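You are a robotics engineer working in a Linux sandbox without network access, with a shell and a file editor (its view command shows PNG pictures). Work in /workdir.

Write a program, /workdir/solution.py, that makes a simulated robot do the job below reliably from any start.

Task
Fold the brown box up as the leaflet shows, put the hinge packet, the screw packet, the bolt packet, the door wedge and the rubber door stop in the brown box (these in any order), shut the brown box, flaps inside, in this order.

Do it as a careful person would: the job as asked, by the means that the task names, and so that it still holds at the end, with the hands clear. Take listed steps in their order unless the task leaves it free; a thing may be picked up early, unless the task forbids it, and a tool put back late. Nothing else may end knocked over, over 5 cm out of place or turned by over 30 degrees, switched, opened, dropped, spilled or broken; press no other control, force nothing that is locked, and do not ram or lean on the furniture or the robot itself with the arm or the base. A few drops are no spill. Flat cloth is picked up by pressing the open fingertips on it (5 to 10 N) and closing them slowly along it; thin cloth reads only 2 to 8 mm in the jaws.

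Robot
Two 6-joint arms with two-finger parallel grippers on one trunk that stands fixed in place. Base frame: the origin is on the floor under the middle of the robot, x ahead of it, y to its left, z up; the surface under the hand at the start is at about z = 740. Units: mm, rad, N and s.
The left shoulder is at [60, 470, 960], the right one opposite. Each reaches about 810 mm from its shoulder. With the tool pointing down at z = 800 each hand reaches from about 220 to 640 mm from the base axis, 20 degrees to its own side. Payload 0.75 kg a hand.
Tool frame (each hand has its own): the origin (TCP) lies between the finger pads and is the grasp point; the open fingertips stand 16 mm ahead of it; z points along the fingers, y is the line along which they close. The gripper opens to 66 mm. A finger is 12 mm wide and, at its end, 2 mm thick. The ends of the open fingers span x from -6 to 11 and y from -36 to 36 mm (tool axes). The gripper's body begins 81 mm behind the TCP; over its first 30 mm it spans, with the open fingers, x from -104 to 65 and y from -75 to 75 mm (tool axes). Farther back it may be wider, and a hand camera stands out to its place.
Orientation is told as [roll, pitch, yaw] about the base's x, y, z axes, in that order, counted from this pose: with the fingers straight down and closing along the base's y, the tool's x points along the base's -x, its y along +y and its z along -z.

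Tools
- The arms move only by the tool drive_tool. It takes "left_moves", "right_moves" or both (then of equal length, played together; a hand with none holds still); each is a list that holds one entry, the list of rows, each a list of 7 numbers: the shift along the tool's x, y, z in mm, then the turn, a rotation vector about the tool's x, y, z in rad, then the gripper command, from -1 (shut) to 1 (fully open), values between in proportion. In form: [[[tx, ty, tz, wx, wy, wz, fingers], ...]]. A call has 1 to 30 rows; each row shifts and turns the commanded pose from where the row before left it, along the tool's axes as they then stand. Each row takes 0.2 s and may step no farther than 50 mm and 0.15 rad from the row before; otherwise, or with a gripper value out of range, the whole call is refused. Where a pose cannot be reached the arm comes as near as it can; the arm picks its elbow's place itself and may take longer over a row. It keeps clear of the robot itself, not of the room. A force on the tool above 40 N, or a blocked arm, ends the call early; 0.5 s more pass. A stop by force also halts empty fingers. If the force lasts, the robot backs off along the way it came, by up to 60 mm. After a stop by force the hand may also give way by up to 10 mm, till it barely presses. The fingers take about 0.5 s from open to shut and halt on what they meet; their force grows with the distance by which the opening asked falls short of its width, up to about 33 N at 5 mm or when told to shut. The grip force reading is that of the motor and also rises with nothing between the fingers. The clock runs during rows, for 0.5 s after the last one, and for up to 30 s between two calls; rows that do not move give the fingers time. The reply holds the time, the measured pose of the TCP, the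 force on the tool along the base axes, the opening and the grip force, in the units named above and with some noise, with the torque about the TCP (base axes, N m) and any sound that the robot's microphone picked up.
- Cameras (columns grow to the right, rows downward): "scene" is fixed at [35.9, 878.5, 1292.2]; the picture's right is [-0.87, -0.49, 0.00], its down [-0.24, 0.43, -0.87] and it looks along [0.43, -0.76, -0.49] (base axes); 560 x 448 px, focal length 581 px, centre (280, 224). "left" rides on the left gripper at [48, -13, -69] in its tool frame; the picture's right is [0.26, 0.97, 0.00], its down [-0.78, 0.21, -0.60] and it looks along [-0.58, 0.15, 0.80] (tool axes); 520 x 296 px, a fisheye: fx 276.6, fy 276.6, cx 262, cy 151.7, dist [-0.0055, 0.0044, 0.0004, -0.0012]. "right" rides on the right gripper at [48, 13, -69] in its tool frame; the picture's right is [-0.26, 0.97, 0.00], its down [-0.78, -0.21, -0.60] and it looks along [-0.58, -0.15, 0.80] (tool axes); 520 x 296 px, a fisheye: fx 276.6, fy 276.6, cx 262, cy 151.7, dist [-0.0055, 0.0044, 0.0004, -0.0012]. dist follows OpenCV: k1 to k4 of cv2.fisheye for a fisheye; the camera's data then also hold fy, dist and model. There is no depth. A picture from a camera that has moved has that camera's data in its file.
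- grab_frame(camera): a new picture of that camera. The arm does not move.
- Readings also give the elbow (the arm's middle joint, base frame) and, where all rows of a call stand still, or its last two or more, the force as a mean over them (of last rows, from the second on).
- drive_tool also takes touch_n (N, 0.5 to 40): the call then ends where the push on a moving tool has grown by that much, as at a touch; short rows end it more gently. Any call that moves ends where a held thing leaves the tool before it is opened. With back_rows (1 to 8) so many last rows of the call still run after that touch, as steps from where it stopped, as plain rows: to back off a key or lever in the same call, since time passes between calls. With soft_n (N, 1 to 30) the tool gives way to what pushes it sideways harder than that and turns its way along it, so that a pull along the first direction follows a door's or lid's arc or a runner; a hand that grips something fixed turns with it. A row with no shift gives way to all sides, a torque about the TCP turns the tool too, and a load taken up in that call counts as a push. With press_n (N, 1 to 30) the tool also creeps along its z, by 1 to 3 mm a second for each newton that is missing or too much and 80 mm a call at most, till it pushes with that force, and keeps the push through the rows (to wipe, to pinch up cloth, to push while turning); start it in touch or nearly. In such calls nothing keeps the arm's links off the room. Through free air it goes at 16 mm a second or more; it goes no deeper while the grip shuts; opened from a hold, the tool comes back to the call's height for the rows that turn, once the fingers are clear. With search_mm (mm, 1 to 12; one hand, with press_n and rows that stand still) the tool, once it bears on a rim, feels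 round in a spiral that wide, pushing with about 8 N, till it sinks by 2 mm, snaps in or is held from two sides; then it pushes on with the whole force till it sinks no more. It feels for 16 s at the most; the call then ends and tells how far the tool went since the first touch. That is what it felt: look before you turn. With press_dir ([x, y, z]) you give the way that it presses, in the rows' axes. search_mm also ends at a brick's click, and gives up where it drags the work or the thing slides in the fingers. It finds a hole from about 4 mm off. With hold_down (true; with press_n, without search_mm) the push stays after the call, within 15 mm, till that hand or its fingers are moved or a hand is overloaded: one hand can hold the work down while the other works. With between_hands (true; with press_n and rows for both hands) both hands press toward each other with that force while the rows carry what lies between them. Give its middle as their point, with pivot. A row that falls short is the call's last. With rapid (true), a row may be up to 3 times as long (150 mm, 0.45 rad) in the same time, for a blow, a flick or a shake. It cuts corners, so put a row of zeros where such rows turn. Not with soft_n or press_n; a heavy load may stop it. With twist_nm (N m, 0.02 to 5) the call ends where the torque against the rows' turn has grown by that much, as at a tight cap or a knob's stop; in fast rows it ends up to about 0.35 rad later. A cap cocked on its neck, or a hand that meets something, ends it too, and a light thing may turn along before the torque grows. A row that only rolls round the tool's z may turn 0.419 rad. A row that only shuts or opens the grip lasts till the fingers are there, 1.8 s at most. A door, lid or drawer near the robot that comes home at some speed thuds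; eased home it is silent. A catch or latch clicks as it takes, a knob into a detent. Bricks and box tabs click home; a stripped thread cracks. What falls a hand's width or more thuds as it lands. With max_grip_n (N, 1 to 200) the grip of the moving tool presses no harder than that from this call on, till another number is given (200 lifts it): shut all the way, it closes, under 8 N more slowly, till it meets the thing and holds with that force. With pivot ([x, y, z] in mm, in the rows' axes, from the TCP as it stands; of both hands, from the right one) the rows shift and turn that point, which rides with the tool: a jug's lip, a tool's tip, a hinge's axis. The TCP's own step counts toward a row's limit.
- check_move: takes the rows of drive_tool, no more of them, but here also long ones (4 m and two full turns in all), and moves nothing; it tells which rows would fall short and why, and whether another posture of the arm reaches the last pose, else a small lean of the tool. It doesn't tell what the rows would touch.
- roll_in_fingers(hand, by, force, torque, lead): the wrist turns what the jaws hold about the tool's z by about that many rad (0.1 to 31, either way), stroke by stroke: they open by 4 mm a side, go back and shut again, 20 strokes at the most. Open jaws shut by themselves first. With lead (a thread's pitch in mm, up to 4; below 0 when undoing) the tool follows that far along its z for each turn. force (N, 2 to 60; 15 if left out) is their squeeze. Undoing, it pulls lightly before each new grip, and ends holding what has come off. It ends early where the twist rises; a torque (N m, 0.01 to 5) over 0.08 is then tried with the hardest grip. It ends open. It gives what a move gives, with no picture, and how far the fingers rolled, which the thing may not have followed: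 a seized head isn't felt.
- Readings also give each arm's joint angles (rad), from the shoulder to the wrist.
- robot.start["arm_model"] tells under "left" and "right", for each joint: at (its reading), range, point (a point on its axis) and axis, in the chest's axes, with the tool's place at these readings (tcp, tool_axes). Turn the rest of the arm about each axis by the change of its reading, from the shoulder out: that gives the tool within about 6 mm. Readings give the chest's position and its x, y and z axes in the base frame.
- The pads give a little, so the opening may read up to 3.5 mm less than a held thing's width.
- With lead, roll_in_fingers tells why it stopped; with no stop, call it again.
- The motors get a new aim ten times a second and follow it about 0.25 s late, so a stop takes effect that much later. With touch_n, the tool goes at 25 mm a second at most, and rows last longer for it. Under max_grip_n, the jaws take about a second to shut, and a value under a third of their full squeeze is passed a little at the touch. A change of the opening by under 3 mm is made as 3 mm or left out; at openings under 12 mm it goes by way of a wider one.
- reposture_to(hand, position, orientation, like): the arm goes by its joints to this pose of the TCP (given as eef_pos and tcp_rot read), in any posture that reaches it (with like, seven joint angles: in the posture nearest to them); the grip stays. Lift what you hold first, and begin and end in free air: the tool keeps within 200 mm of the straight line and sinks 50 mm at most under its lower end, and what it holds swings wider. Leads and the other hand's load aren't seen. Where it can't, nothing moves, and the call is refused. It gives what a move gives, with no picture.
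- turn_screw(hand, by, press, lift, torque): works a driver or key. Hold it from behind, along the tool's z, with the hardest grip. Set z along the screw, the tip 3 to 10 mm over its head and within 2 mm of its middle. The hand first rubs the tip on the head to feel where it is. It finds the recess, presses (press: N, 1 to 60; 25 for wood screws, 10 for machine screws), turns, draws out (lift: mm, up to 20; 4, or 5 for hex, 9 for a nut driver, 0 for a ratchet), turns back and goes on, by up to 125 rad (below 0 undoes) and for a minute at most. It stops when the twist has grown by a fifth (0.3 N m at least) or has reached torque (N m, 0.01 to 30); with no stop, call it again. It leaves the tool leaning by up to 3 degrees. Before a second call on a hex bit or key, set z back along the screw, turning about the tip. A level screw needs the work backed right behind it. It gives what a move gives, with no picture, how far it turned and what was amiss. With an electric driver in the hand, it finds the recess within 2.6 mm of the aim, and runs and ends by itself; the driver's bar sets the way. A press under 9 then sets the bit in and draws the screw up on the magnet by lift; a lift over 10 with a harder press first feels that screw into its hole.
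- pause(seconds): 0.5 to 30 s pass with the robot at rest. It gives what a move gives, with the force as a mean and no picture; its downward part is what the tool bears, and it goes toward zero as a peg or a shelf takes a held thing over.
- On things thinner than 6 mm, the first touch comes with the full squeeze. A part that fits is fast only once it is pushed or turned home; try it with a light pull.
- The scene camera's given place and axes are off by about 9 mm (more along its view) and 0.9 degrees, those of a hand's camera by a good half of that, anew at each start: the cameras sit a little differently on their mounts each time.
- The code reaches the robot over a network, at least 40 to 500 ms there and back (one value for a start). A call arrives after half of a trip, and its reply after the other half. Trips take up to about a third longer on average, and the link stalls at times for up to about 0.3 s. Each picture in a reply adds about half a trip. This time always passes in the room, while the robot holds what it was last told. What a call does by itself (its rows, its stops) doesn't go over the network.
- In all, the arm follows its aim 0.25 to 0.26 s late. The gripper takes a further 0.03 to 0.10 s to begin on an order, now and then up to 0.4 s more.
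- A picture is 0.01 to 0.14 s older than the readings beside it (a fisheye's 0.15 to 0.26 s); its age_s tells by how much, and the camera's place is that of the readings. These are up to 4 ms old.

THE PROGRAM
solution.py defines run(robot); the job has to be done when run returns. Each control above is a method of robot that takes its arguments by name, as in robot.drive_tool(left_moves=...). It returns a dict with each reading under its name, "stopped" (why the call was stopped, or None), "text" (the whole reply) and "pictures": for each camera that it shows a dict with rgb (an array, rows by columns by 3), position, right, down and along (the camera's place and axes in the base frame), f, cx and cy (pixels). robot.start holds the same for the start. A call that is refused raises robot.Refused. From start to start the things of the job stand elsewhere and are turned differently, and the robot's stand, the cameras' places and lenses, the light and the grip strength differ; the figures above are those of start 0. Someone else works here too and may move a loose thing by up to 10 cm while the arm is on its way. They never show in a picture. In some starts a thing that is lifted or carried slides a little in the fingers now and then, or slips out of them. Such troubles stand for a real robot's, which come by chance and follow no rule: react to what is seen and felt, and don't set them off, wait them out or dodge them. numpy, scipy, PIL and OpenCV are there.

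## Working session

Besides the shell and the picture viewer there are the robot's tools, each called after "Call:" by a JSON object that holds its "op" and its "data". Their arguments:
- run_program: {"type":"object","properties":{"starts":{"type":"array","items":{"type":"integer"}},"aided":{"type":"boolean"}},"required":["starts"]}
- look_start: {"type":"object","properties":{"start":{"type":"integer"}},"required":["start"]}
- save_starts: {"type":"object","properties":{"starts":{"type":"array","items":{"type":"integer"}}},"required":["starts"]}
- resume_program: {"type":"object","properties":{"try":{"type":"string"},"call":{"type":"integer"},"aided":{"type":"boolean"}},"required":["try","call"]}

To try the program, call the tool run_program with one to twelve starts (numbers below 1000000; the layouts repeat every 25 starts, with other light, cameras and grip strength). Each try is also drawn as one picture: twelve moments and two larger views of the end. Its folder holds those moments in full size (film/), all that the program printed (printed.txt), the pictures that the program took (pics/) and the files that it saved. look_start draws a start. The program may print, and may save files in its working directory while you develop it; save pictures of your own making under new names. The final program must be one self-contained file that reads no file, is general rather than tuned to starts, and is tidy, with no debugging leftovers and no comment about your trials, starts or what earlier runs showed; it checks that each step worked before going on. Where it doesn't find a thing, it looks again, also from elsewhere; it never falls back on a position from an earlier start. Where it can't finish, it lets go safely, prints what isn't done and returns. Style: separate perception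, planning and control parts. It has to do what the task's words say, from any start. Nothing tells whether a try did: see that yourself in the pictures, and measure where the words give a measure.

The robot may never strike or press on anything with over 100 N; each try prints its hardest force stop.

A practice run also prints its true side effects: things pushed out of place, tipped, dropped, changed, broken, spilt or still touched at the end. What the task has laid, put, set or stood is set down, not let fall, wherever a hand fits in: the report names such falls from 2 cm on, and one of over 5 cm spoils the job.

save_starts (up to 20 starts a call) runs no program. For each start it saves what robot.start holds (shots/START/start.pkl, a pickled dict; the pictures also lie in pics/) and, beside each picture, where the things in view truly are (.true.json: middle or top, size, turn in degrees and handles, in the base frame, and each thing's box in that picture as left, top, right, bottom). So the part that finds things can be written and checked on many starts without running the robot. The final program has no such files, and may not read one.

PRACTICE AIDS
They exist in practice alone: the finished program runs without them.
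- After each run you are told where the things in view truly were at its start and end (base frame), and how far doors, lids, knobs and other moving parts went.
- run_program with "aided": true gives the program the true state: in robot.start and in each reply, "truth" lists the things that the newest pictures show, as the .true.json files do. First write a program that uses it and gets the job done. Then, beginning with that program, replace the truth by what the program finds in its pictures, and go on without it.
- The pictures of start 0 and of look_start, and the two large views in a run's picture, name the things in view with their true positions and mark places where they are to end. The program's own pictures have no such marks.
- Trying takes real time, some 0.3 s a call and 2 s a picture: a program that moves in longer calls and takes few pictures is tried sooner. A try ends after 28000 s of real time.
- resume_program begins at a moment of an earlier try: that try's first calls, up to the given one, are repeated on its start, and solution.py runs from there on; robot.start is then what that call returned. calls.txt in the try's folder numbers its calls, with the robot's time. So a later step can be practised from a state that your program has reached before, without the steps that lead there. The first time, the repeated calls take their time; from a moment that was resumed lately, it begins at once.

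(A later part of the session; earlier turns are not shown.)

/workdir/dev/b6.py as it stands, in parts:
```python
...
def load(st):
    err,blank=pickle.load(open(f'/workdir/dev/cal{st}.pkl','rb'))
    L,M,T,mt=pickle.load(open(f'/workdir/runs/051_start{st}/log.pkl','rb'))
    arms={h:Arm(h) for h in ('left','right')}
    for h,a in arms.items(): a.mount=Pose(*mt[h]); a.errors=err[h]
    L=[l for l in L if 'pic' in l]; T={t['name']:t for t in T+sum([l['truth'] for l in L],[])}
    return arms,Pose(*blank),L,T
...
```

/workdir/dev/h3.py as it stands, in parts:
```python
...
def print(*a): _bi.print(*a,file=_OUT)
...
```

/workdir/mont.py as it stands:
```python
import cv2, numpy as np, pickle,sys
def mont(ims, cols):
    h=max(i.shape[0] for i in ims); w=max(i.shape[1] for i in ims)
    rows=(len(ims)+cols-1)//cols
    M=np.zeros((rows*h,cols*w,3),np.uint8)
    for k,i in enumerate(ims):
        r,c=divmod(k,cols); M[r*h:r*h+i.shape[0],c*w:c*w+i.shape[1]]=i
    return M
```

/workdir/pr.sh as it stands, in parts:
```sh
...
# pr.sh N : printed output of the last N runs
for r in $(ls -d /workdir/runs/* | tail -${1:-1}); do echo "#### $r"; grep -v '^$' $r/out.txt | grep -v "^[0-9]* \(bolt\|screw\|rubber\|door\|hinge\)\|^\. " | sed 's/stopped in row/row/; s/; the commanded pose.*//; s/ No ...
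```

```bash
cd /workdir; for r in $(ls -d runs/* | tail -6); do echo $r; grep -v "^[0-9]* \(bolt\|screw\|rubber\|door\|hinge\)" $r/out.txt | grep -v "^[0-9]* [lr] " | cut -c1-130 | tail -14; done
```

```text
runs/056_start12
== 8 put the fittings in the box call 504 t 1197.7 real 1922 cpu 122
packing the rubber door stop: the rubber door stop has landed on something
packing the rubber door stop: not to be seen: rubber door stop
FAILED 618 KeyError('rubber door stop')
  File "solution.py", line 1635, in until
    act()
    ~~~^^
  File "solution.py", line 2013, in <lambda>
    self.until(lambda: name in self.packed, lambda: put(name), 5, f'packing the {name}')
                                                    ~~~^^^^^^
  File "solution.py", line 2007, in put
    hand = self.hand_for(self.fittings[name])
                         ~~~~~~~~~~~~~^^^^^^

runs/056_start13
== 1 make room for folding call 39 t 110.6 real 250 cpu 51
== 2 raise the sides call 64 t 166.0 real 329 cpu 53
raising a side: left hand out of reach, approached as far as the arm can: row 6 (row 6: the arm would meet the robot's body; short
raising a side: left hand out of reach, approached as far as the arm can: row 6 (row 6: the arm would meet the robot's body; short
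raising a side: left hand out of reach, approached as far as the arm can: row 6 (row 6: the arm would meet the robot's body; short
raising a side: left hand out of reach, approached as far as the arm can: row 6 (row 6: the arm would meet the robot's body; short
raising a side: left hand out of reach, approached as far as the arm can: row 7 (row 7: the arm would meet the robot's body; short
raising a side: left hand out of reach, approached as far as the arm can: row 6 (row 6: the arm would meet the robot's body; short
raising a side: left hand out of reach, approached as far as the arm can: row 7 (row 7: the arm would meet the robot's body; short
raising a side: left hand out of reach, approached as far as the arm can: row 5 (row 5: the arm would meet the robot's body; short
raising a side: left hand out of reach, approached as far as the arm can: row 6 (row 6: the arm would meet the robot's body; short
raising a side: left hand out of reach, approached as far as the arm can: row 6 (row 6: the arm would meet the robot's body; short
FAILED 130 Trouble('raising a side did not succeed')

runs/056_start24
start 15:24:35
{'lead': 0.9, 'F': 22, 'S2': 8}
== 0 find the box call 0 t None real 0 cpu 1
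== 1 make room for folding call 39 t 116.4 real 269 cpu 51
== 2 raise the sides call 68 t 178.2 real 357 cpu 54
== 3 fold the back ears in call 176 t 421.3 real 751 cpu 70
== 4 fold the front ears in call 202 t 509.7 real 885 cpu 75
== 5 roll the front wall call 227 t 596.5 real 1009 cpu 81
   ! 265 stopped in row 20 (left hand): the held thing left the tool; the commanded pose is now the measured one None
FAILED 275 Trouble('rolling the front wall did not succeed')

runs/056_start4
start 15:24:35
{'lead': 0.35, 'F': 22, 'S2': 8}
== 0 find the box call 0 t None real 0 cpu 1
== 1 make room for folding call 38 t 120.7 real 270 cpu 49
== 2 raise the sides call 104 t 268.9 real 471 cpu 54
== 3 fold the back ears in call 224 t 550.5 real 917 cpu 73
== 4 fold the front ears in call 251 t 644.0 real 1039 cpu 78
== 5 roll the front wall call 278 t 737.9 real 1173 cpu 85
FAILED 315 Trouble('rolling the front wall did not succeed')

runs/056_start6
start 15:25:14
{'lead': 0.65, 'F': 22, 'S2': 8}
== 0 find the box call 0 t None real 0 cpu 1
== 1 make room for folding call 39 t 111.4 real 249 cpu 51
== 2 raise the sides call 65 t 169.7 real 332 cpu 54
   ! 167 stopped in row 17 (left hand): the held thing left the tool; the commanded pose is now the measured one None
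== 3 fold the back ears in call 199 t 446.5 real 781 cpu 75
== 4 fold the front ears in call 227 t 535.2 real 915 cpu 81
== 5 roll the front wall call 258 t 626.7 real 1035 cpu 87
FAILED 302 Trouble('rolling the front wall did not succeed')

runs/056_start9
start 15:24:35
{'lead': 0.65, 'F': 22, 'S2': 8}
== 0 find the box call 0 t None real 0 cpu 1
== 1 make room for folding call 38 t 110.4 real 256 cpu 51
== 2 raise the sides call 62 t 167.6 real 335 cpu 53
== 3 fold the back ears in call 161 t 377.6 real 688 cpu 69
== 4 fold the front ears in call 188 t 465.4 real 828 cpu 75
== 5 roll the front wall call 217 t 554.1 real 960 cpu 81
FAILED 257 Trouble('rolling the front wall did not succeed')
```

```bash
cd /workdir; sed -n '/== 5/,$p' runs/056_start12/out.txt | cut -c1-150 | sed 's/stopped in row/row/; s/; the commanded pose.*//; s/\.\([] ]\)/\1/g; s/\[ */[/g; s/  */ /g'; sed -n '/== 5/,$p' runs/056_start9/out.txt | cut -c1-150; cd dev; python3 lg.py 056_start9 240 256 l; python3 lg.py 056_start12 295 320 l | tail -16
```

```text
== 5 roll the front wall call 269 t 628.3 real 1050 cpu 82
281 l 392,57,180 d[2 -2] -1 s0.99/207 *iw -5/-1
290 l 393,57,180 d[2 -3] -1 s0.99/197 wt 8/17 *iw 3/-1
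298 l 394,60,180 d[1 -4] -1 s0.78/166 
311 l 394,58,180 d[2 -2] -1 s0.94/189 *fw 90/90 wt 90/77 iw 90/102 fle 86/90
 ! 313 None click, click
315 l 395,58,180 d[2 -3] -1 s0.93/187 wt 77/88 iw 102/91 fle 86/90
== 6 fold the wings and the flap of the lid call 315 t 742.7 real 1211 cpu 90
324 r 396,-24,179 d[0 -4] -0 s0.98/101 
334 r 396,-22,179 d[-0 -4] -0 s0.97/206 *rlw 26/27
343 r 396,-22,179 d[1 -4] -0 s0.98/205 *rlw 52/49
352 r 395,-22,179 d[-0 -5] -1 s0.97/203 *rlw 89/88
363 r 395,-23,179 d[1 -4] -1 s0.97/143 *llw 1/0
372 r 397,-23,179 d[0 -4] 0 s0.98/150 *llw 11/12
382 r 396,-24,179 d[0 -4] -1 s0.96/146 *llw 28/32
391 r 392,-23,178 d[1 -4] -0 s0.96/137 *llw 44/46
401 r 396,-23,179 d[1 -4] -1 s0.96/139 *llw 87/85
409 r 396,-24,179 d[2 -4] -1 s0.92/133 *llw 99/98
418 r 398,-25,179 d[-0 -4] -1 s0.97/92 *fl 27/27
427 r 398,-24,179 d[-0 -5] -1 s0.96/65 *fl 48/50
436 r 398,-24,179 d[0 -4] -1 s0.94/65 *fl 70/70
== 7 raise the back wall and the lid call 436 t 1007.4 real 1597 cpu 109
444 l 400,4,-180 d[2 -2] -1 s0.95/208 fle 86/90
451 r 399,6,-179 d[1 -3] -1 s0.90/122 fle 86/90
458 r 399,6,-179 d[1 -4] -1 s0.89/121 *bw 17/17 *lid -1/? fle 86/90
464 r 398,6,-180 d[1 -3] -0 s0.89/126 
470 r 400,6,-179 d[-1 -4] -1 s0.86/120 *bw 20/20 *lid -0/?
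479 l 410,3,179 d[1 -3] -1 s0.90/132 *bw 32/32 *lid 1/?
492 l 420,2,178 d[1 -3] -0 s0.91/132 *bw 34/35 *lid 1/?
504 l 428,1,177 d[1 -4] -0 s0.90/99 *bw 37/37 *lid 0/?
== 8 put the fittings in the box call 504 t 1197.7 real 1922 cpu 122
510 l 392,20,180 d[1 -1] 0 s0.92/104 fle 86/90
513 hinge 652,345,80 [4.5 -5.9] 0 0.23
524 hinge 545,379,79 [5.8 -3.7] 0 0.4
539 bolt p 407,437,-33 [6.7 -5.1] -1 0.33
550 screw 293,337,90 [3 0.5] 0 0.45
564 door w 521,-419,0 [-3.9 -4.3] 0 0.29
574 rubber 358,-420,-80 [-2.1 -5.3] 11 0.53
packing the rubber door stop: the rubber door stop has landed on something
packing the rubber door stop: not to be seen: rubber door stop
FAILED 618 KeyError('rubber door stop')
 File "solution.py", line 1635, in until
 act()
 ~~~^^
 File "solution.py", line 2013, in <lambda>
 self.until(lambda: name in self.packed, lambda: put(name), 5, f'packing the {name}')
 ~~~^^^^^^
 File "solution.py", line 2007, in put
 hand = self.hand_for(self.fittings[name])
 ~~~~~~~~~~~~~^^^^^^

== 5 roll the front wall call 217 t 554.1 real 960 cpu 81
228 l 395,58,-180 d[-5. -1.] -0 s0.98/194 *iw -4/-1
237 l 395,58,-180 d[-5. -1.] -0 s0.99/192 wt 7/15 *iw 5/-1
244 l 397,61,-180 d[-5. -1.] -0 s0.85/157 
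257 l 396,58,-180 d[-4.  0.] -0 s0.96/116 *fw 80/51 wt 90/52 iw 90/62
FAILED 257 Trouble('rolling the front wall did not succeed')

240 611 l [  53.3 -375.2  230. ] [  53.3 -310.6  230.1] z[0. 0.] F[-5.  1.  1.] w64.6 g0 
241 612 l [  53.4 -375.3  229.9] [  53.4 -310.7  230. ] z[0. 0.] F[-4.  1.  1.] w64.6 g0 
242 614 l [  53.7 -375.4  229.8] [  53.5 -310.8  229.9] z[0. 0.] F[-4.  1.  0.] w64.6 g0 
243 618 l [  -2.8 -186.7  175.5] [  61.8 -186.3  175.4] z[-0.  0.] F[ 4. -4. -0.] w64.6 g0 
244 look [397.3  61.2 739.7] -180 {}
245 623 l [   4.7 -200.4   23.3] [   4.7 -200.4   23.3] z[ 0. 38.] F[ 3. -1.  3.] w0.0 g26 
246 624 l [   4.5 -200.6   20. ] [   4.5 -200.6   20. ] z[ 0. 38.] F[ 5. -1.  3.] w0.0 g26 
247 625 l [   0.3 -198.2   21.1] [   0.3 -198.2   21.1] z[ 0. 38.] F[ 4. -1.  3.] w0.0 g26 
248 632 l [  -2.9 -131.6   66.3] [  -3.1 -118.4   68.3] z[-0.  8.] F[ 5. -8.  1.] w13.4 g0 
249 634 l [  -2.  -127.4   78.6] [ -2.9 -62.1  78.4] z[-0. -0.] F[ 5. -8.  2.] w65.3 g0 
250 639 l [  3.  -81.5   3.3] [  3.1 -52.1   3.2] z[ 0. -0.] F[-2.  1. 12.] w29.4 g1 
251 643 l [  2.8 -81.    3.9] [  2.8 -72.7   3.9] z[-0. -0.] F[-2.  2. 11.] w8.3 g29 
252 645 l [ -0.8 -98.9  90.7] [ -0.8 -59.2  90.6] z[-0. -0.] F[ 0. -2. -4.] w39.7 g0 
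253 647 l [ -0.9 -98.3  92.1] [ -0.9 -58.6  92. ] z[ 0. -0.] F[ 1. -0. -4.] w39.7 g0 
254 648 l [ -1.2 -98.3  92.3] [ -1.2 -58.6  92.3] z[-0. -0.] F[ 0. -1. -3.] w39.7 g0 
255 652 l [ -1.6 -97.5  93.7] [ -1.6 -57.8  93.7] z[-0.  0.] F[-1.  0. -3.] w39.7 g0 
256 655 l [  -6.7 -103.8  193.2] [  58.9 -103.8  193.1] z[-0. -0.] F[-6.  6. -0.] w65.6 g0 
305 722 l [ -1.  -97.2  94.1] [ -1.  -57.2  94.7] z[-0.  1.] F[-0.  1. -3.] w40.0 g0 
306 724 l [ -1.4 -96.7  94.8] [ -1.4 -56.7  95.4] z[-0.  1.] F[ 1.  1. -4.] w40.0 g0 
307 725 l [ -1.5 -96.5  95.2] [ -1.5 -56.5  95.8] z[-0.  1.] F[-0.  1. -3.] w40.0 g0 
308 729 l [ -2.1 -96.2  96.4] [ -2.  -56.2  97.1] z[-0.  1.] F[-1.  1. -3.] w40.0 g0 
309 730 l [ -2.1 -96.1  96.6] [ -2.  -56.1  97.3] z[-0.  1.] F[-1.  1. -3.] w40.0 g0 
310 734 l [  -5.6 -105.1  193.3] [  60.4 -104.9  193. ] z[-0.  0.] F[-6.  6.  0.] w66.0 g0 
311 look [394.3  58.4 737.4] 180 {'front wall': 90}
312 737 l [-30.7 -78.9  62.1] [ 35.3 -79.   61.5] z[-0.  0.] F[ 1. -1.  2.] w66.0 g0 
313 741 l [-34.7 -73.8  92.7] [ 31.2 -74.5  92.6] z[-0.  1.] F[-0. -0. -4.] w66.0 g0 click, click 
314 743 l [  -6.2 -102.6  188.1] [  59.8 -102.9  188. ] z[-0.  0.] F[-4.  5. -1.] w66.0 g0 
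315 look [394.9  57.8 738.1] 180 {}
316 748 l [  52.3 -375.6  229.4] [  52.2 -309.6  229.2] z[ 0. -0.] F[-5.  1. -0.] w66.0 g0 
317 749 l [  56.5 -376.1  230. ] [  56.  -310.1  229.9] z[-0. -0.] F[-5.  2.  1.] w66.0 g0 
318 753 l [  57.3 -376.7  229.8] [  56.6 -310.7  229.7] z[-0. -0.] F[-4.  2.  1.] w66.0 g0 
319 754 l [  57.3 -376.8  229.8] [  56.6 -310.8  229.7] z[-0. -0.] F[-4.  1. -0.] w66.0 g0 
320 755 l [  57.4 -376.8  229.7] [  56.7 -310.8  229.6] z[-0. -0.] F[-4.  1.  0.] w66.0 g0 
```

View /workdir/runs/056_start12/film.png

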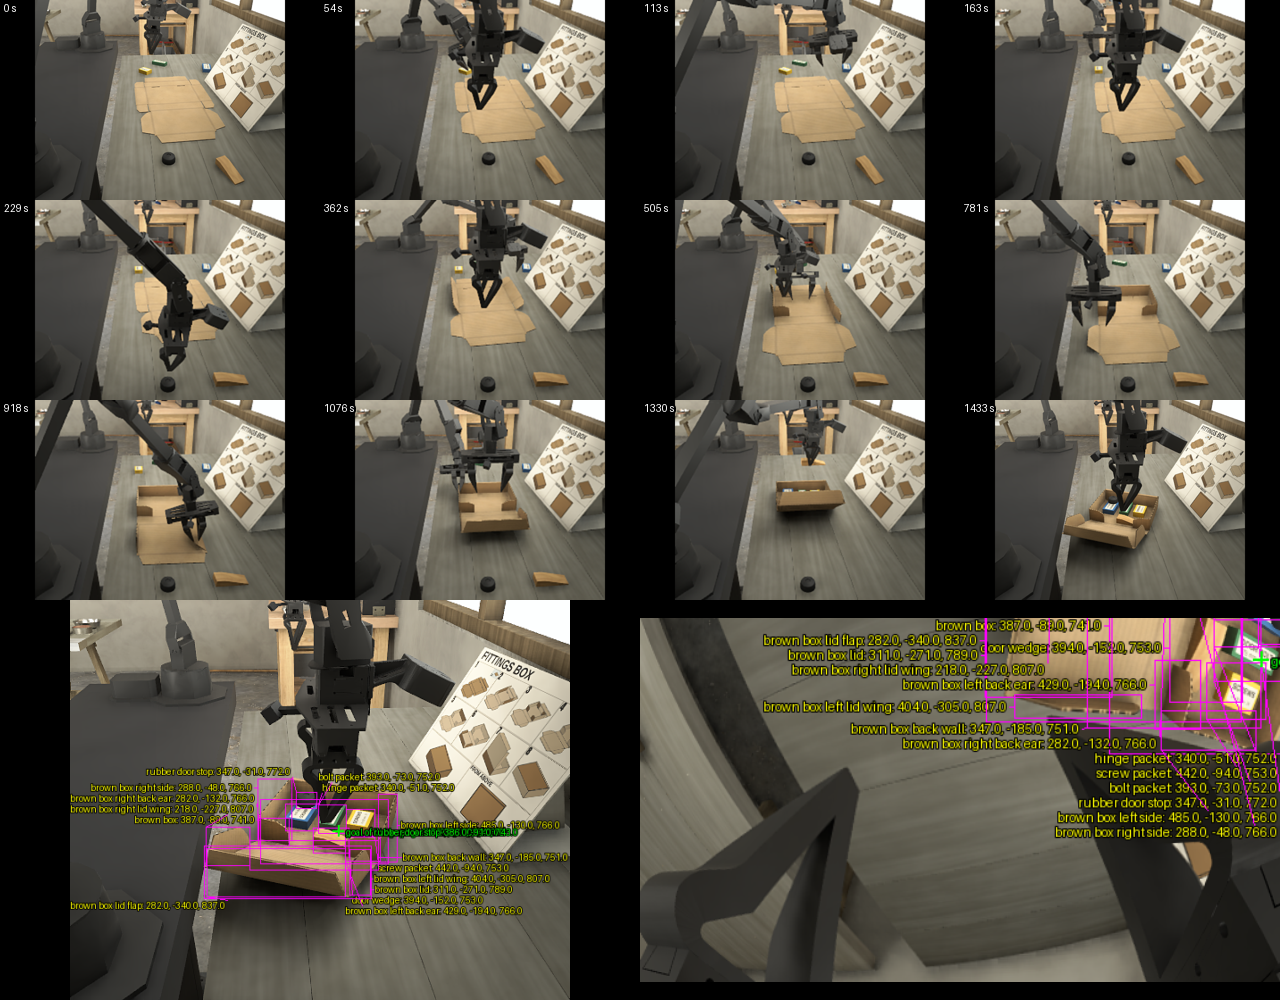

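```bash
cd /workdir/dev; python3 lg.py 056_start12 445 478 lr | cut -c1-190; cd ..; grep -n "bw" runs/056_start24/out.txt | head -5; ls runs/056_start24/film; ls runs/056_start24/pics | tail -3
```

```text
445 1033 l [124.6 -22.6  68.6] [ 94.7 -22.3  68.5] z[ 1. 46.] F[-0.  0.  4.] w29.9 g0 r [ 61.1 371.8 233.3] [ 61.1 437.8 233.2] z[-0. -0.] F[-1.  0. -1.] w66.0 g0 
446 1034 l [125.  -24.5  66.7] [ 95.1 -24.4  66.5] z[ 0. 46.] F[-3.  4. -3.] w29.9 g0 r [ 61.1 371.7 233.4] [ 61.1 437.7 233.3] z[-0. -0.] F[-2.  1. -1.] w66.0 g0 
447 1035 l [122.2 -23.5  68.5] [ 92.3 -23.3  68.7] z[-0. 45.] F[-1.  1. -4.] w29.9 g0 r [ 61.1 371.7 233.5] [ 61.1 437.7 233.4] z[-0. -0.] F[-1.  0. -1.] w66.0 g0 
448 1038 l [106.6 -22.8  35.7] [104.8 -22.8  35.7] z[-0. 45.] F[ 2. -4.  2.] w1.8 g28 r [ 61.  371.7 233.7] [ 61.  437.7 233.6] z[-0. -0.] F[-1.  0. -0.] w66.0 g0 
449 1040 l [105.4 -22.3  35.5] [103.6 -22.3  35.5] z[-0. 46.] F[ 3. -5. 14.] w1.8 g28 r [ 61.  371.6 233.8] [ 61.  437.6 233.7] z[-0. -0.] F[-1.  0. -0.] w66.0 g0 
450 1043 l [105.4 -22.3  35.5] [103.6 -22.3  35.5] z[-0. 45.] F[ 4. -6. 16.] w1.8 g28 r [ 57.6 244.7 174.2] [ -8.4 245.2 175.3] z[-1.  1.] F[ 4.  4. -1.] w66.0 g0 
451 look [398.8   6.4 740.6] -179 {}
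452 1047 l [103.9 -21.1  35.5] [102.1 -21.1  35.5] z[ 0. 45.] F[ 4. -4. 15.] w1.8 g28 r [112.9 209.2  63. ] [ 77.5 209.1  57.1] z[  9. -22.] F[-1. -1.  3.] w35.9 g0 
453 1048 l [103.8 -21.   35.5] [102.  -21.   35.5] z[ 0. 45.] F[ 4. -5. 16.] w1.8 g29 r [115.  210.1  60.4] [ 79.7 210.3  54.1] z[  9. -22.] F[-0. -1.  2.] w35.9 g0 
454 1051 l [103.9 -20.9  35.5] [102.1 -20.9  35.5] z[ 0. 45.] F[ 3. -4. 15.] w1.8 g28 r [102.  211.7  15. ] [100.3 211.7  14.6] z[  9. -22.] F[-1. -1.  1.] w1.8 g28 
455 1055 l [103.5 -20.8  35.5] [101.7 -20.8  35.5] z[ 0. 45.] F[ 3. -4. 15.] w1.8 g28 r [100.9 129.8 123.1] [ 99.1 130.1 123. ] z[10. 43.] F[ 6. 13.  4.] w1.8 g28 
456 1059 l [103.7 -20.7  35.4] [101.9 -20.7  35.4] z[ 0. 45.] F[ 2. -4. 16.] w1.8 g28 r [114.7 179.2 142.2] [ 75.6 182.2 135.9] z[10.  6.] F[ 1.  0. -3.] w39.8 g0 
457 1060 l [103.6 -20.6  35.4] [101.8 -20.6  35.4] z[ 0. 45.] F[ 2. -3. 16.] w1.8 g28 r [ 59.8 227.3 212.3] [ -6.2 226.8 211.6] z[1. 0.] F[-2. -0. -2.] w66.0 g0 
458 look [399.1   6.1 740.3] -179 {'back wall': 17, 'lid': -1}
459 1066 l [104.  -20.8  35.4] [102.2 -20.7  35.4] z[-0. 45.] F[ 2. -3. 15.] w1.8 g28 r [ 64.6 370.9 231. ] [ 64.6 436.9 230.5] z[ 0. -0.] F[-4. -1.  0.] w66.0 g0 
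460 1068 l [120.8 -26.4  69.9] [ 90.4 -26.5  70. ] z[-0. 45.] F[-1.  1.  2.] w30.4 g0 r [ 65.1 371.1 230.8] [ 65.  437.1 230.3] z[ 0. -0.] F[-4. -2.  1.] w66.0 g0 
461 1071 l [104.4 -22.8  35.8] [102.6 -22.8  35.8] z[-0. 45.] F[ 0. -1.  3.] w1.8 g28 r [ 65.2 371.5 230.8] [ 65.3 437.5 230.3] z[ 0. -0.] F[-4. -1. -1.] w66.0 g0 
462 1072 l [105.  -22.6  35.4] [103.2 -22.6  35.4] z[-0. 45.] F[ 3. -3. 13.] w1.8 g28 r [ 65.3 371.6 230.7] [ 65.4 437.6 230.2] z[ 0. -0.] F[-3. -1.  0.] w66.0 g0 
463 1076 l [105.  -22.5  35.3] [103.2 -22.5  35.4] z[-0. 45.] F[ 3. -3. 14.] w1.8 g28 r [ 57.1 245.  172. ] [ -8.9 245.3 171.9] z[0. 0.] F[ 5.  3. -1.] w66.0 g0 
464 look [398.2   6.3 740.5] -180 {}
465 1080 l [104.1 -21.8  35.3] [102.3 -21.8  35.4] z[-0. 45.] F[ 2. -3. 13.] w1.8 g28 r [114.4 199.8  96.5] [ 78.8 201.7  90.6] z[ 9. -5.] F[-0. -1.  2.] w36.1 g0 
466 1083 l [104.3 -21.5  35.4] [102.5 -21.5  35.5] z[-0. 45.] F[ 2. -3. 14.] w1.8 g28 r [104.1 202.3  50.3] [102.3 202.4  50. ] z[ 9. -5.] F[-1. -1.  1.] w1.8 g28 
467 1087 l [103.9 -21.5  35.4] [102.1 -21.5  35.5] z[-0. 45.] F[ 1. -3. 13.] w1.8 g28 r [101.1 129.2 122.2] [ 99.3 129.5 122.1] z[10. 43.] F[ 6. 13.  3.] w1.8 g28 
468 1090 l [103.8 -21.5  35.4] [102.  -21.5  35.5] z[-0. 45.] F[ 2. -3. 13.] w1.8 g28 r [110.8 180.8 142.1] [ 71.6 184.1 136.1] z[9. 6.] F[ 1. -0. -4.] w39.8 g0 
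469 1092 l [103.8 -21.4  35.4] [102.  -21.4  35.5] z[-0. 45.] F[ 2. -2. 13.] w1.8 g28 r [ 59.2 225.4 210.5] [ -6.6 225.3 209.9] z[1. 0.] F[-0. -0. -2.] w65.8 g0 
470 look [400.    5.8 740.3] -179 {'back wall': 20, 'lid': 0}
471 1099 l [105.2 -22.1  35.3] [103.4 -22.1  35.4] z[-0. 45.] F[ 1. -3. 13.] w1.8 g28 r [ -2.8 301.9  33.4] [ -2.8 301.9  33.4] z[ -1. -46.] F[3. 0. 3.] w0.0 g22 
472 1103 l [105.1 -22.1  35.3] [103.3 -22.1  35.4] z[-0. 45.] F[ 2. -1. 13.] w1.8 g28 r [ -0.1  72.1 153.8] [ -0.1  72.1 153.8] z[ -1. -45.] F[5. 5. 0.] w0.0 g22 
473 1108 l [105.1 -22.   35.3] [103.3 -22.   35.4] z[-0. 45.] F[ 1. -1. 13.] w1.8 g28 r [ -0.5 260.3 215.1] [ -0.5 260.3 215.1] z[ -0. -45.] F[ 1. -1. -4.] w0.0 g22 
474 1110 l [125.8 -48.   95.3] [ 90.4 -48.1  95.2] z[ 0. 45.] F[-2.  3. -4.] w35.4 g0 r [ -1.  260.4 216.1] [ -1.  260.4 216.1] z[ -0. -45.] F[-0. -1. -5.] w0.0 g22 
475 1111 l [122.1 -49.6 198.8] [ 86.7 -49.9 198.9] z[-0. 45.] F[ 0.  1. -4.] w35.4 g0 r [ -1.3 260.5 216.5] [ -1.3 260.5 216.5] z[ -0. -45.] F[-1. -2. -3.] w0.0 g22 
476 1114 l [121.9 -49.6 199.4] [ 86.5 -49.8 199.5] z[-0. 45.] F[ 1.  1. -4.] w35.4 g0 r [ 63.4 369.7 232.4] [ 63.9 435.7 232.2] z[-0. -0.] F[-5. -0.  0.] w66.0 g0 
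477 1114 l [121.7 -49.5 199.6] [ 86.3 -49.8 199.8] z[-1. 45.] F[-0.  1. -4.] w35.4 g0 r [ 64.8 371.2 229.7] [ 65.4 437.2 229.9] z[0. 0.] F[-5. -1.  2.] w66.0 g0 
478 1121 l [ -4.3  -5.4 212.8] [ 61.6  -3.4 209.1] z[-3.  4.] F[  7. -10.  -2.] w66.0 g0 r [ 65.5 371.4 229.3] [ 66.2 437.4 229.6] z[0. 0.] F[-4. -0.  1.] w66.0 g0 
00_0s.png
01_35s.png
02_86s.png
03_110s.png
04_143s.png
05_182s.png
06_242s.png
07_301s.png
08_375s.png
09_470s.png
10_622s.png
11_726s.png
322_left.png
323_right.json
323_right.png
```

View /workdir/runs/056_start24/film.png

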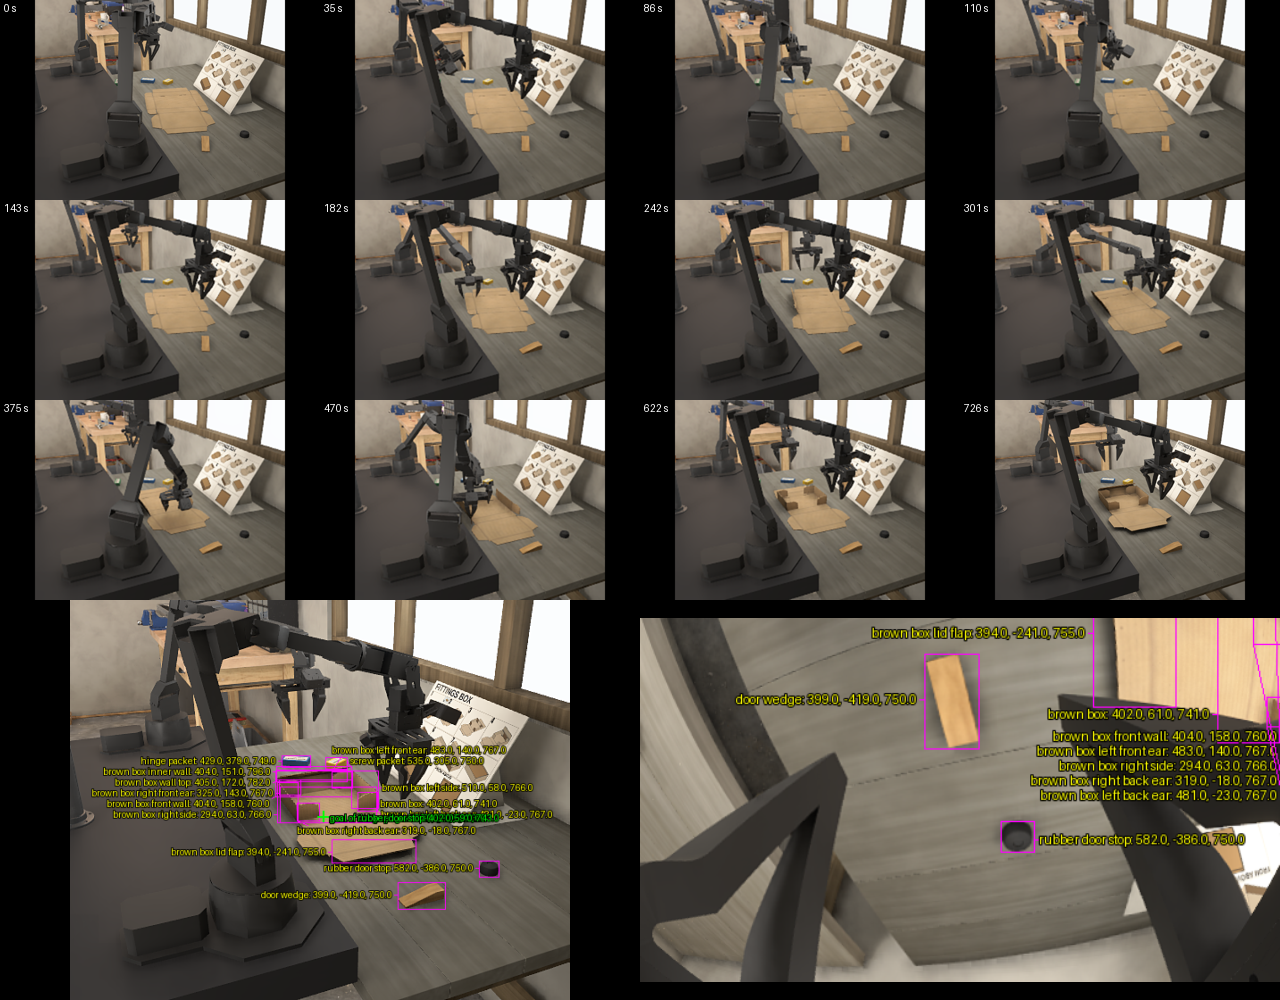

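```bash
cd /workdir/dev; python3 lg.py 056_start24 256 275 lr | cut -c1-175|sed 's/\[ */[/g; s/  */ /g'; python3 - <<'E'
from dbg import *
L,S=pickle.load(open('../runs/056_start24/log.pkl','rb'))
for k,n,d in L:
    if k=='l' and n>225: print(n,{t['name'][10:]:(t.get('now'),t['centre'][2]) for t in d['truth'] if t['name'][10:] in('back wall','lid','lid flap','')})
L,S=pickle.load(open('../runs/056_start12/log.pkl','rb'))
for k,n,d in L:
    if k=='l' and n>440: print(n,{t['name'][10:]:(t.get('now'),t['centre'][2]) for t in d['truth'] if t['name'][10:] in('back wall','lid','lid flap','')})
E
```

```text
256 look [397.4 56.1 739.7] 179 {'inner wall': 17}
257 672 l [61.6 -375.6 229.3] [61.2 -309.7 229.6] z[0. 0.] F[-6. 2. 0.] w65.9 g0 r [53.7 425.4 230.8] [53.3 491.3 231.1] z[-0. 0.] F[0. -0. 0.] w65.9 g0 
258 677 l [62.3 -375.9 228.7] [61.9 -310. 229. ] z[0. 0.] F[-4. 1. -1.] w65.9 g0 r [-18. 41.2 17.4] [17.8 41.1 17.5] z[-0. -31.] F[3. 3. 3.] w35.8 g0 
259 679 l [62.6 -376.1 228.6] [62.2 -310.2 228.9] z[0. 0.] F[-4. 1. 0.] w65.9 g0 r [-20.4 37.2 5.5] [15.4 37.3 5.4] z[-0. -32.] F[4. 5. 19.] w35.8 g0 
260 683 l [-7. -185.7 174.5] [58.9 -185.1 173.7] z[-1. 0.] F[5. -4. -1.] w65.9 g0 r [-20.5 37.1 5.5] [15.3 37.2 5.4] z[-0. -31.] F[2. 5. 19.] w35.8 g0 
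261 look [400.2 59.5 739.2] 179 {}
262 689 l [0.9 -196.8 21. ] [0.9 -196.8 21. ] z[0. 38.] F[4. -1. 3.] w0.0 g19 r [-17.8 40.5 5.5] [18. 40.7 5.4] z[-0. -31.] F[2. 4. 21.] w35.8 g0 
263 696 l [-2.9 -125.1 66.8] [-2.9 -111.3 68.9] z[-0. 9.] F[5. -7. 2.] w13.9 g0 r [-18.2 41.2 5.2] [17.6 41.4 5.1] z[0. -31.] F[3. 4. 21.] w35.8 g0 
264 698 l [-2.4 -124.2 74.2] [-2.7 -59.1 74.1] z[0. -0.] F[6. -8. 2.] w65.1 g0 r [-18.2 41.2 5.2] [17.6 41.4 5.1] z[0. -31.] F[3. 3. 22.] w35.8 g0 
265 704 l [1. -83.3 4.5] [1.2 -53.4 4.7] z[0. 0.] F[-1. 0. 4.] w30.0 g2 r [-18.2 41. 5.4] [17.6 41.2 5.3] z[0. -31.] F[1. 3. 5.] w35.8 g0 stopped in row 20 (
266 704 l [1. -83.3 4.6] [1.2 -53.4 4.8] z[0. 0.] F[3. -5. 8.] w30.0 g2 r [-18.2 41. 5.6] [17.6 41.2 5.5] z[0. -31.] F[0. 2. 2.] w35.8 g0 
267 708 l [-0.5 -82.9 5.9] [-0.4 -67.6 6.2] z[-0. 1.] F[-1. 0. 3.] w15.3 g20 r [-20.2 41.3 7.2] [15.6 41.4 7. ] z[-0. -31.] F[0. 0. 0.] w35.8 g0 
268 711 l [2.5 -95.3 90.1] [3.2 -50.9 90.8] z[0. 1.] F[-1. 4. -9.] w44.4 g15 r [-19.9 32.8 18.2] [15.9 33.1 17.6] z[-1. -33.] F[-0. -1. 6.] w35.8 g0 
269 713 l [-0.9 -96.2 96.7] [-0.6 -53.2 97.7] z[-1. 1.] F[-1. -0. -4.] w43.0 g12 r [-33.9 50.5 102.3] [10.9 49.7 100.6] z[-2. -35.] F[-6. -7. -2.] w44.9 g0 
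270 714 l [-1.1 -96. 97.1] [-0.8 -53. 98.1] z[-1. 1.] F[0. 0. -4.] w43.0 g12 r [-32.8 52. 122.8] [12.1 51.2 121.2] z[-2. -34.] F[-0. 0. -4.] w44.9 g0 
271 718 l [-1.8 -95.2 98.4] [-1.4 -52.4 99.6] z[-1. 2.] F[0. 1. -3.] w42.8 g12 r [51. 428.2 242. ] [51.1 494. 237.9] z[-2. -4.] F[-5. -2. 1.] w65.9 g0 
272 719 l [-1.9 -95.1 98.6] [-1.5 -52.3 99.8] z[-1. 2.] F[-2. 1. -3.] w42.8 g12 r [53. 432.9 237.4] [52. 498.8 236. ] z[-1. -1.] F[-1. 0. 2.] w65.9 g0 
273 720 l [-2. -95. 98.9] [-1.6 -52.2 100.1] z[-1. 2.] F[-1. 0. -2.] w42.8 g12 r [55.5 429.1 230. ] [53.6 495. 230.2] z[-0. 0.] F[-0. -0. 2.] w65.9 g0 
274 723 l [-7.7 -101.2 198.5] [58.2 -101.7 197.9] z[-1. 2.] F[-6. 5. -0.] w65.9 g0 r [56.4 428.6 228.9] [54.5 494.5 229.5] z[-0. 0.] F[-0. 1. 1.] w65.9 g0 
275 look [403.3 51.3 742.3] 178 {'front wall': 80}
226 {'': (None, 750.0), 'lid': (0.3, 741.0), 'back wall': (-0.3, 742.0), 'lid flap': (0.0, 741.0)}
238 {'': (None, 750.0), 'lid flap': (0.0, 742.0)}
247 {'': (None, 750.0), 'lid flap': (0.0, 742.0)}
256 {'': (None, 750.0), 'lid flap': (0.0, 742.0)}
261 {'': (None, 750.0), 'back wall': (0.2, 741.0), 'lid': (-0.1, 742.0)}
275 {'': (None, 750.0)}
444 {'': (None, 750.0)}
451 {'': (None, 750.0), 'lid flap': (70.1, 760.0), 'back wall': (0.1, 742.0)}
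458 {'': (None, 750.0), 'lid flap': (70.1, 816.0), 'back wall': (16.6, 748.0)}
464 {'': (None, 750.0), 'lid flap': (70.1, 816.0), 'lid': (-1.2, 776.0)}
470 {'': (None, 750.0), 'lid flap': (70.0, 829.0), 'back wall': (20.1, 750.0)}
479 {'': (None, 750.0), 'lid flap': (69.9, 867.0), 'back wall': (32.1, 754.0)}
492 {'': (None, 750.0), 'lid flap': (69.9, 875.0), 'back wall': (34.8, 755.0)}
504 {'': (None, 750.0), 'lid flap': (69.8, 881.0), 'back wall': (37.0, 756.0)}
510 {'': (None, 750.0), 'lid flap': (69.8, 879.0)}
```

```bash
cd /workdir; ls v | head -50; ls v/*leaf* 2>/dev/null; cd dev; python3 lg.py 056_start12 564 582 r | cut -c1-175|sed 's/\[ */[/g; s/  */ /g'; cat ../shots/12/*left.true.json 2>/dev/null | head -c 1500; ls ../shots/12
```

```text
a.png
b.png
m0.png
m1.png
s0.png
565 1321 r [-115.7 405.3 33.6] [-116.1 471.1 33.7] z[-0. 0.] F[-1. 0. 2.] w65.8 g0 
566 1323 r [-115.8 405.2 4.3] [-116.2 471. 4.2] z[0. -0.] F[-1. -0. 4.] w65.8 g0 
567 1325 r [-116.4 427.4 4.1] [-116.4 456.4 4.2] z[0. 0.] F[-0. 1. 6.] w29.0 g27 
568 1327 r [-116. 426.3 179.7] [-116.3 455.3 179.7] z[0. -0.] F[0. -0. -3.] w29.0 g27 
569 1330 r [-13.4 37.9 177.3] [-13.6 66.9 177.6] z[-0. 1.] F[9. 11. -3.] w29.0 g28 
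570 1334 r [-15.7 36.6 5.1] [-15.3 65.6 5.2] z[-1. 0.] F[3. 3. 4.] w29.0 g28 
571 1336 r [-15.6 31. 79.6] [-15.1 70.1 79.7] z[-1. 0.] F[-1. -1. -4.] w39.1 g0 
572 1338 r [-5.4 42.8 188. ] [-5. 81.9 188.2] z[-0. 0.] F[-0. 0. -4.] w39.1 g0 
573 1341 r [45.9 393.7 82.6] [46. 459.7 82.3] z[-0. -0.] F[-5. -3. -2.] w66.0 g0 
575 1346 r [63.7 439. 37.5] [-2.1 439.2 37.6] z[-0. -0.] F[-1. 0. 2.] w65.8 g0 
576 1348 r [65.9 439.8 4. ] [0.1 440.1 4.1] z[-0. -0.] F[-2. -2. 2.] w65.8 g0 
577 1350 r [49.9 440.2 3.7] [16.5 440.3 3.8] z[-0. -0.] F[-2. -2. 4.] w33.4 g27 
578 1351 r [47.6 438.3 181.6] [14.2 438.1 181.7] z[-0. -0.] F[-0. -0. -4.] w33.4 g28 
579 1354 r [56.6 64.3 173.2] [50.9 31.4 173. ] z[-1. 0.] F[5. 8. -0.] w33.4 g28 
580 1355 r [54.4 63.8 178.7] [48.8 30.9 178.7] z[-0. 0.] F[2. 1. -3.] w33.4 g27 
581 1360 r [49.9 62.6 23.4] [43.9 29.7 23.7] z[-0. -1.] F[3. 3. 23.] w33.4 g28 
582 1362 r [52.1 68.6 72.4] [44.8 28.1 72.6] z[-0. -0.] F[-1. -0. -3.] w41.2 g0 
pics
start.pkl
```

```bash
cd /workdir; ls runs/003_start0/pics runs/004_start0/pics | grep png | tr '\n' ' '; ls pics | head; python3 - <<'E'
import pickle,json,glob
f=glob.glob('/workdir/shots/12/pics/*scene.true.json')[0]
for t in json.load(open(f)) if isinstance(json.load(open(f)),list) else json.load(open(f))['things']:
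    if t['name'] in('brown box','brown box back wall','brown box lid','brown box inside') or 'leaf' in t['name']: print(t)
E
```

```text
000_left.png 000_right.png 000_scene.png 007_left.png 009_left.png 012_left.png 014_left.png 016_left.png 018_scene.png 020_left.png 022_left.png 025_left.png 000_left.png 000_right.png 000_scene.png 004_left.png 006_left.png 009_left.png 011_left.png 013_left.png 016_left.png 019_left.png 021_left.png 024_left.png 026_left.png 029_left.png 031_left.png 034_left.png 036_left.png 039_left.png 041_left.png 044_left.png 046_left.png 050_left.png 051_scene.png 056_right.png 059_right.png 061_right.png 064_right.png 066_right.png 069_right.png 071_right.png 074_right.png 076_right.png 078_right.png 081_right.png 084_right.png 086_right.png 089_right.png 091_right.png 094_right.png 096_right.png 099_right.png 102_right.png 103_scene.png {'name': 'brown box', 'centre': [431.0, 67.0, 741.0], 'size': [213.0, 163.0, 3.0], 'yaw': -178.0, 'tilt': 0, 'foot_top_z': [740.0, 743.0], 'box': [246, 190, 371, 236]}
{'name': 'brown box inside', 'top': [431.0, 65.0, 743.0], 'size': [186.0, 126.0], 'yaw': -178.0}
{'name': 'brown box back wall', 'centre': [436.0, -38.0, 741.0], 'moves': 'turns', 'axis': [-1.0, -0.04, 0.0], 'pivot': [435.0, -14.0, 741.0], 'now': -0.0, 'shut_open': [90.0, 0.0], 'box': [254, 228, 379, 250]}
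{'name': 'brown box lid', 'centre': [439.0, -139.0, 741.0], 'moves': 'turns', 'axis': [-1.0, -0.04, 0.0], 'pivot': [436.0, -62.0, 741.0], 'now': 0.0, 'shut_open': [90.0, 0.0], 'box': [258, 241, 407, 305]}
```

```bash
cd /workdir; python3 - <<'E'
import cv2,sys
from mont import mont
ims=[cv2.imread(f'runs/003_start0/pics/{n}_left.png') for n in ('007','009','012','014','016','020')]
cv2.imwrite('v/a.png',mont(ims,3))
E
```

```text
(no output)
```

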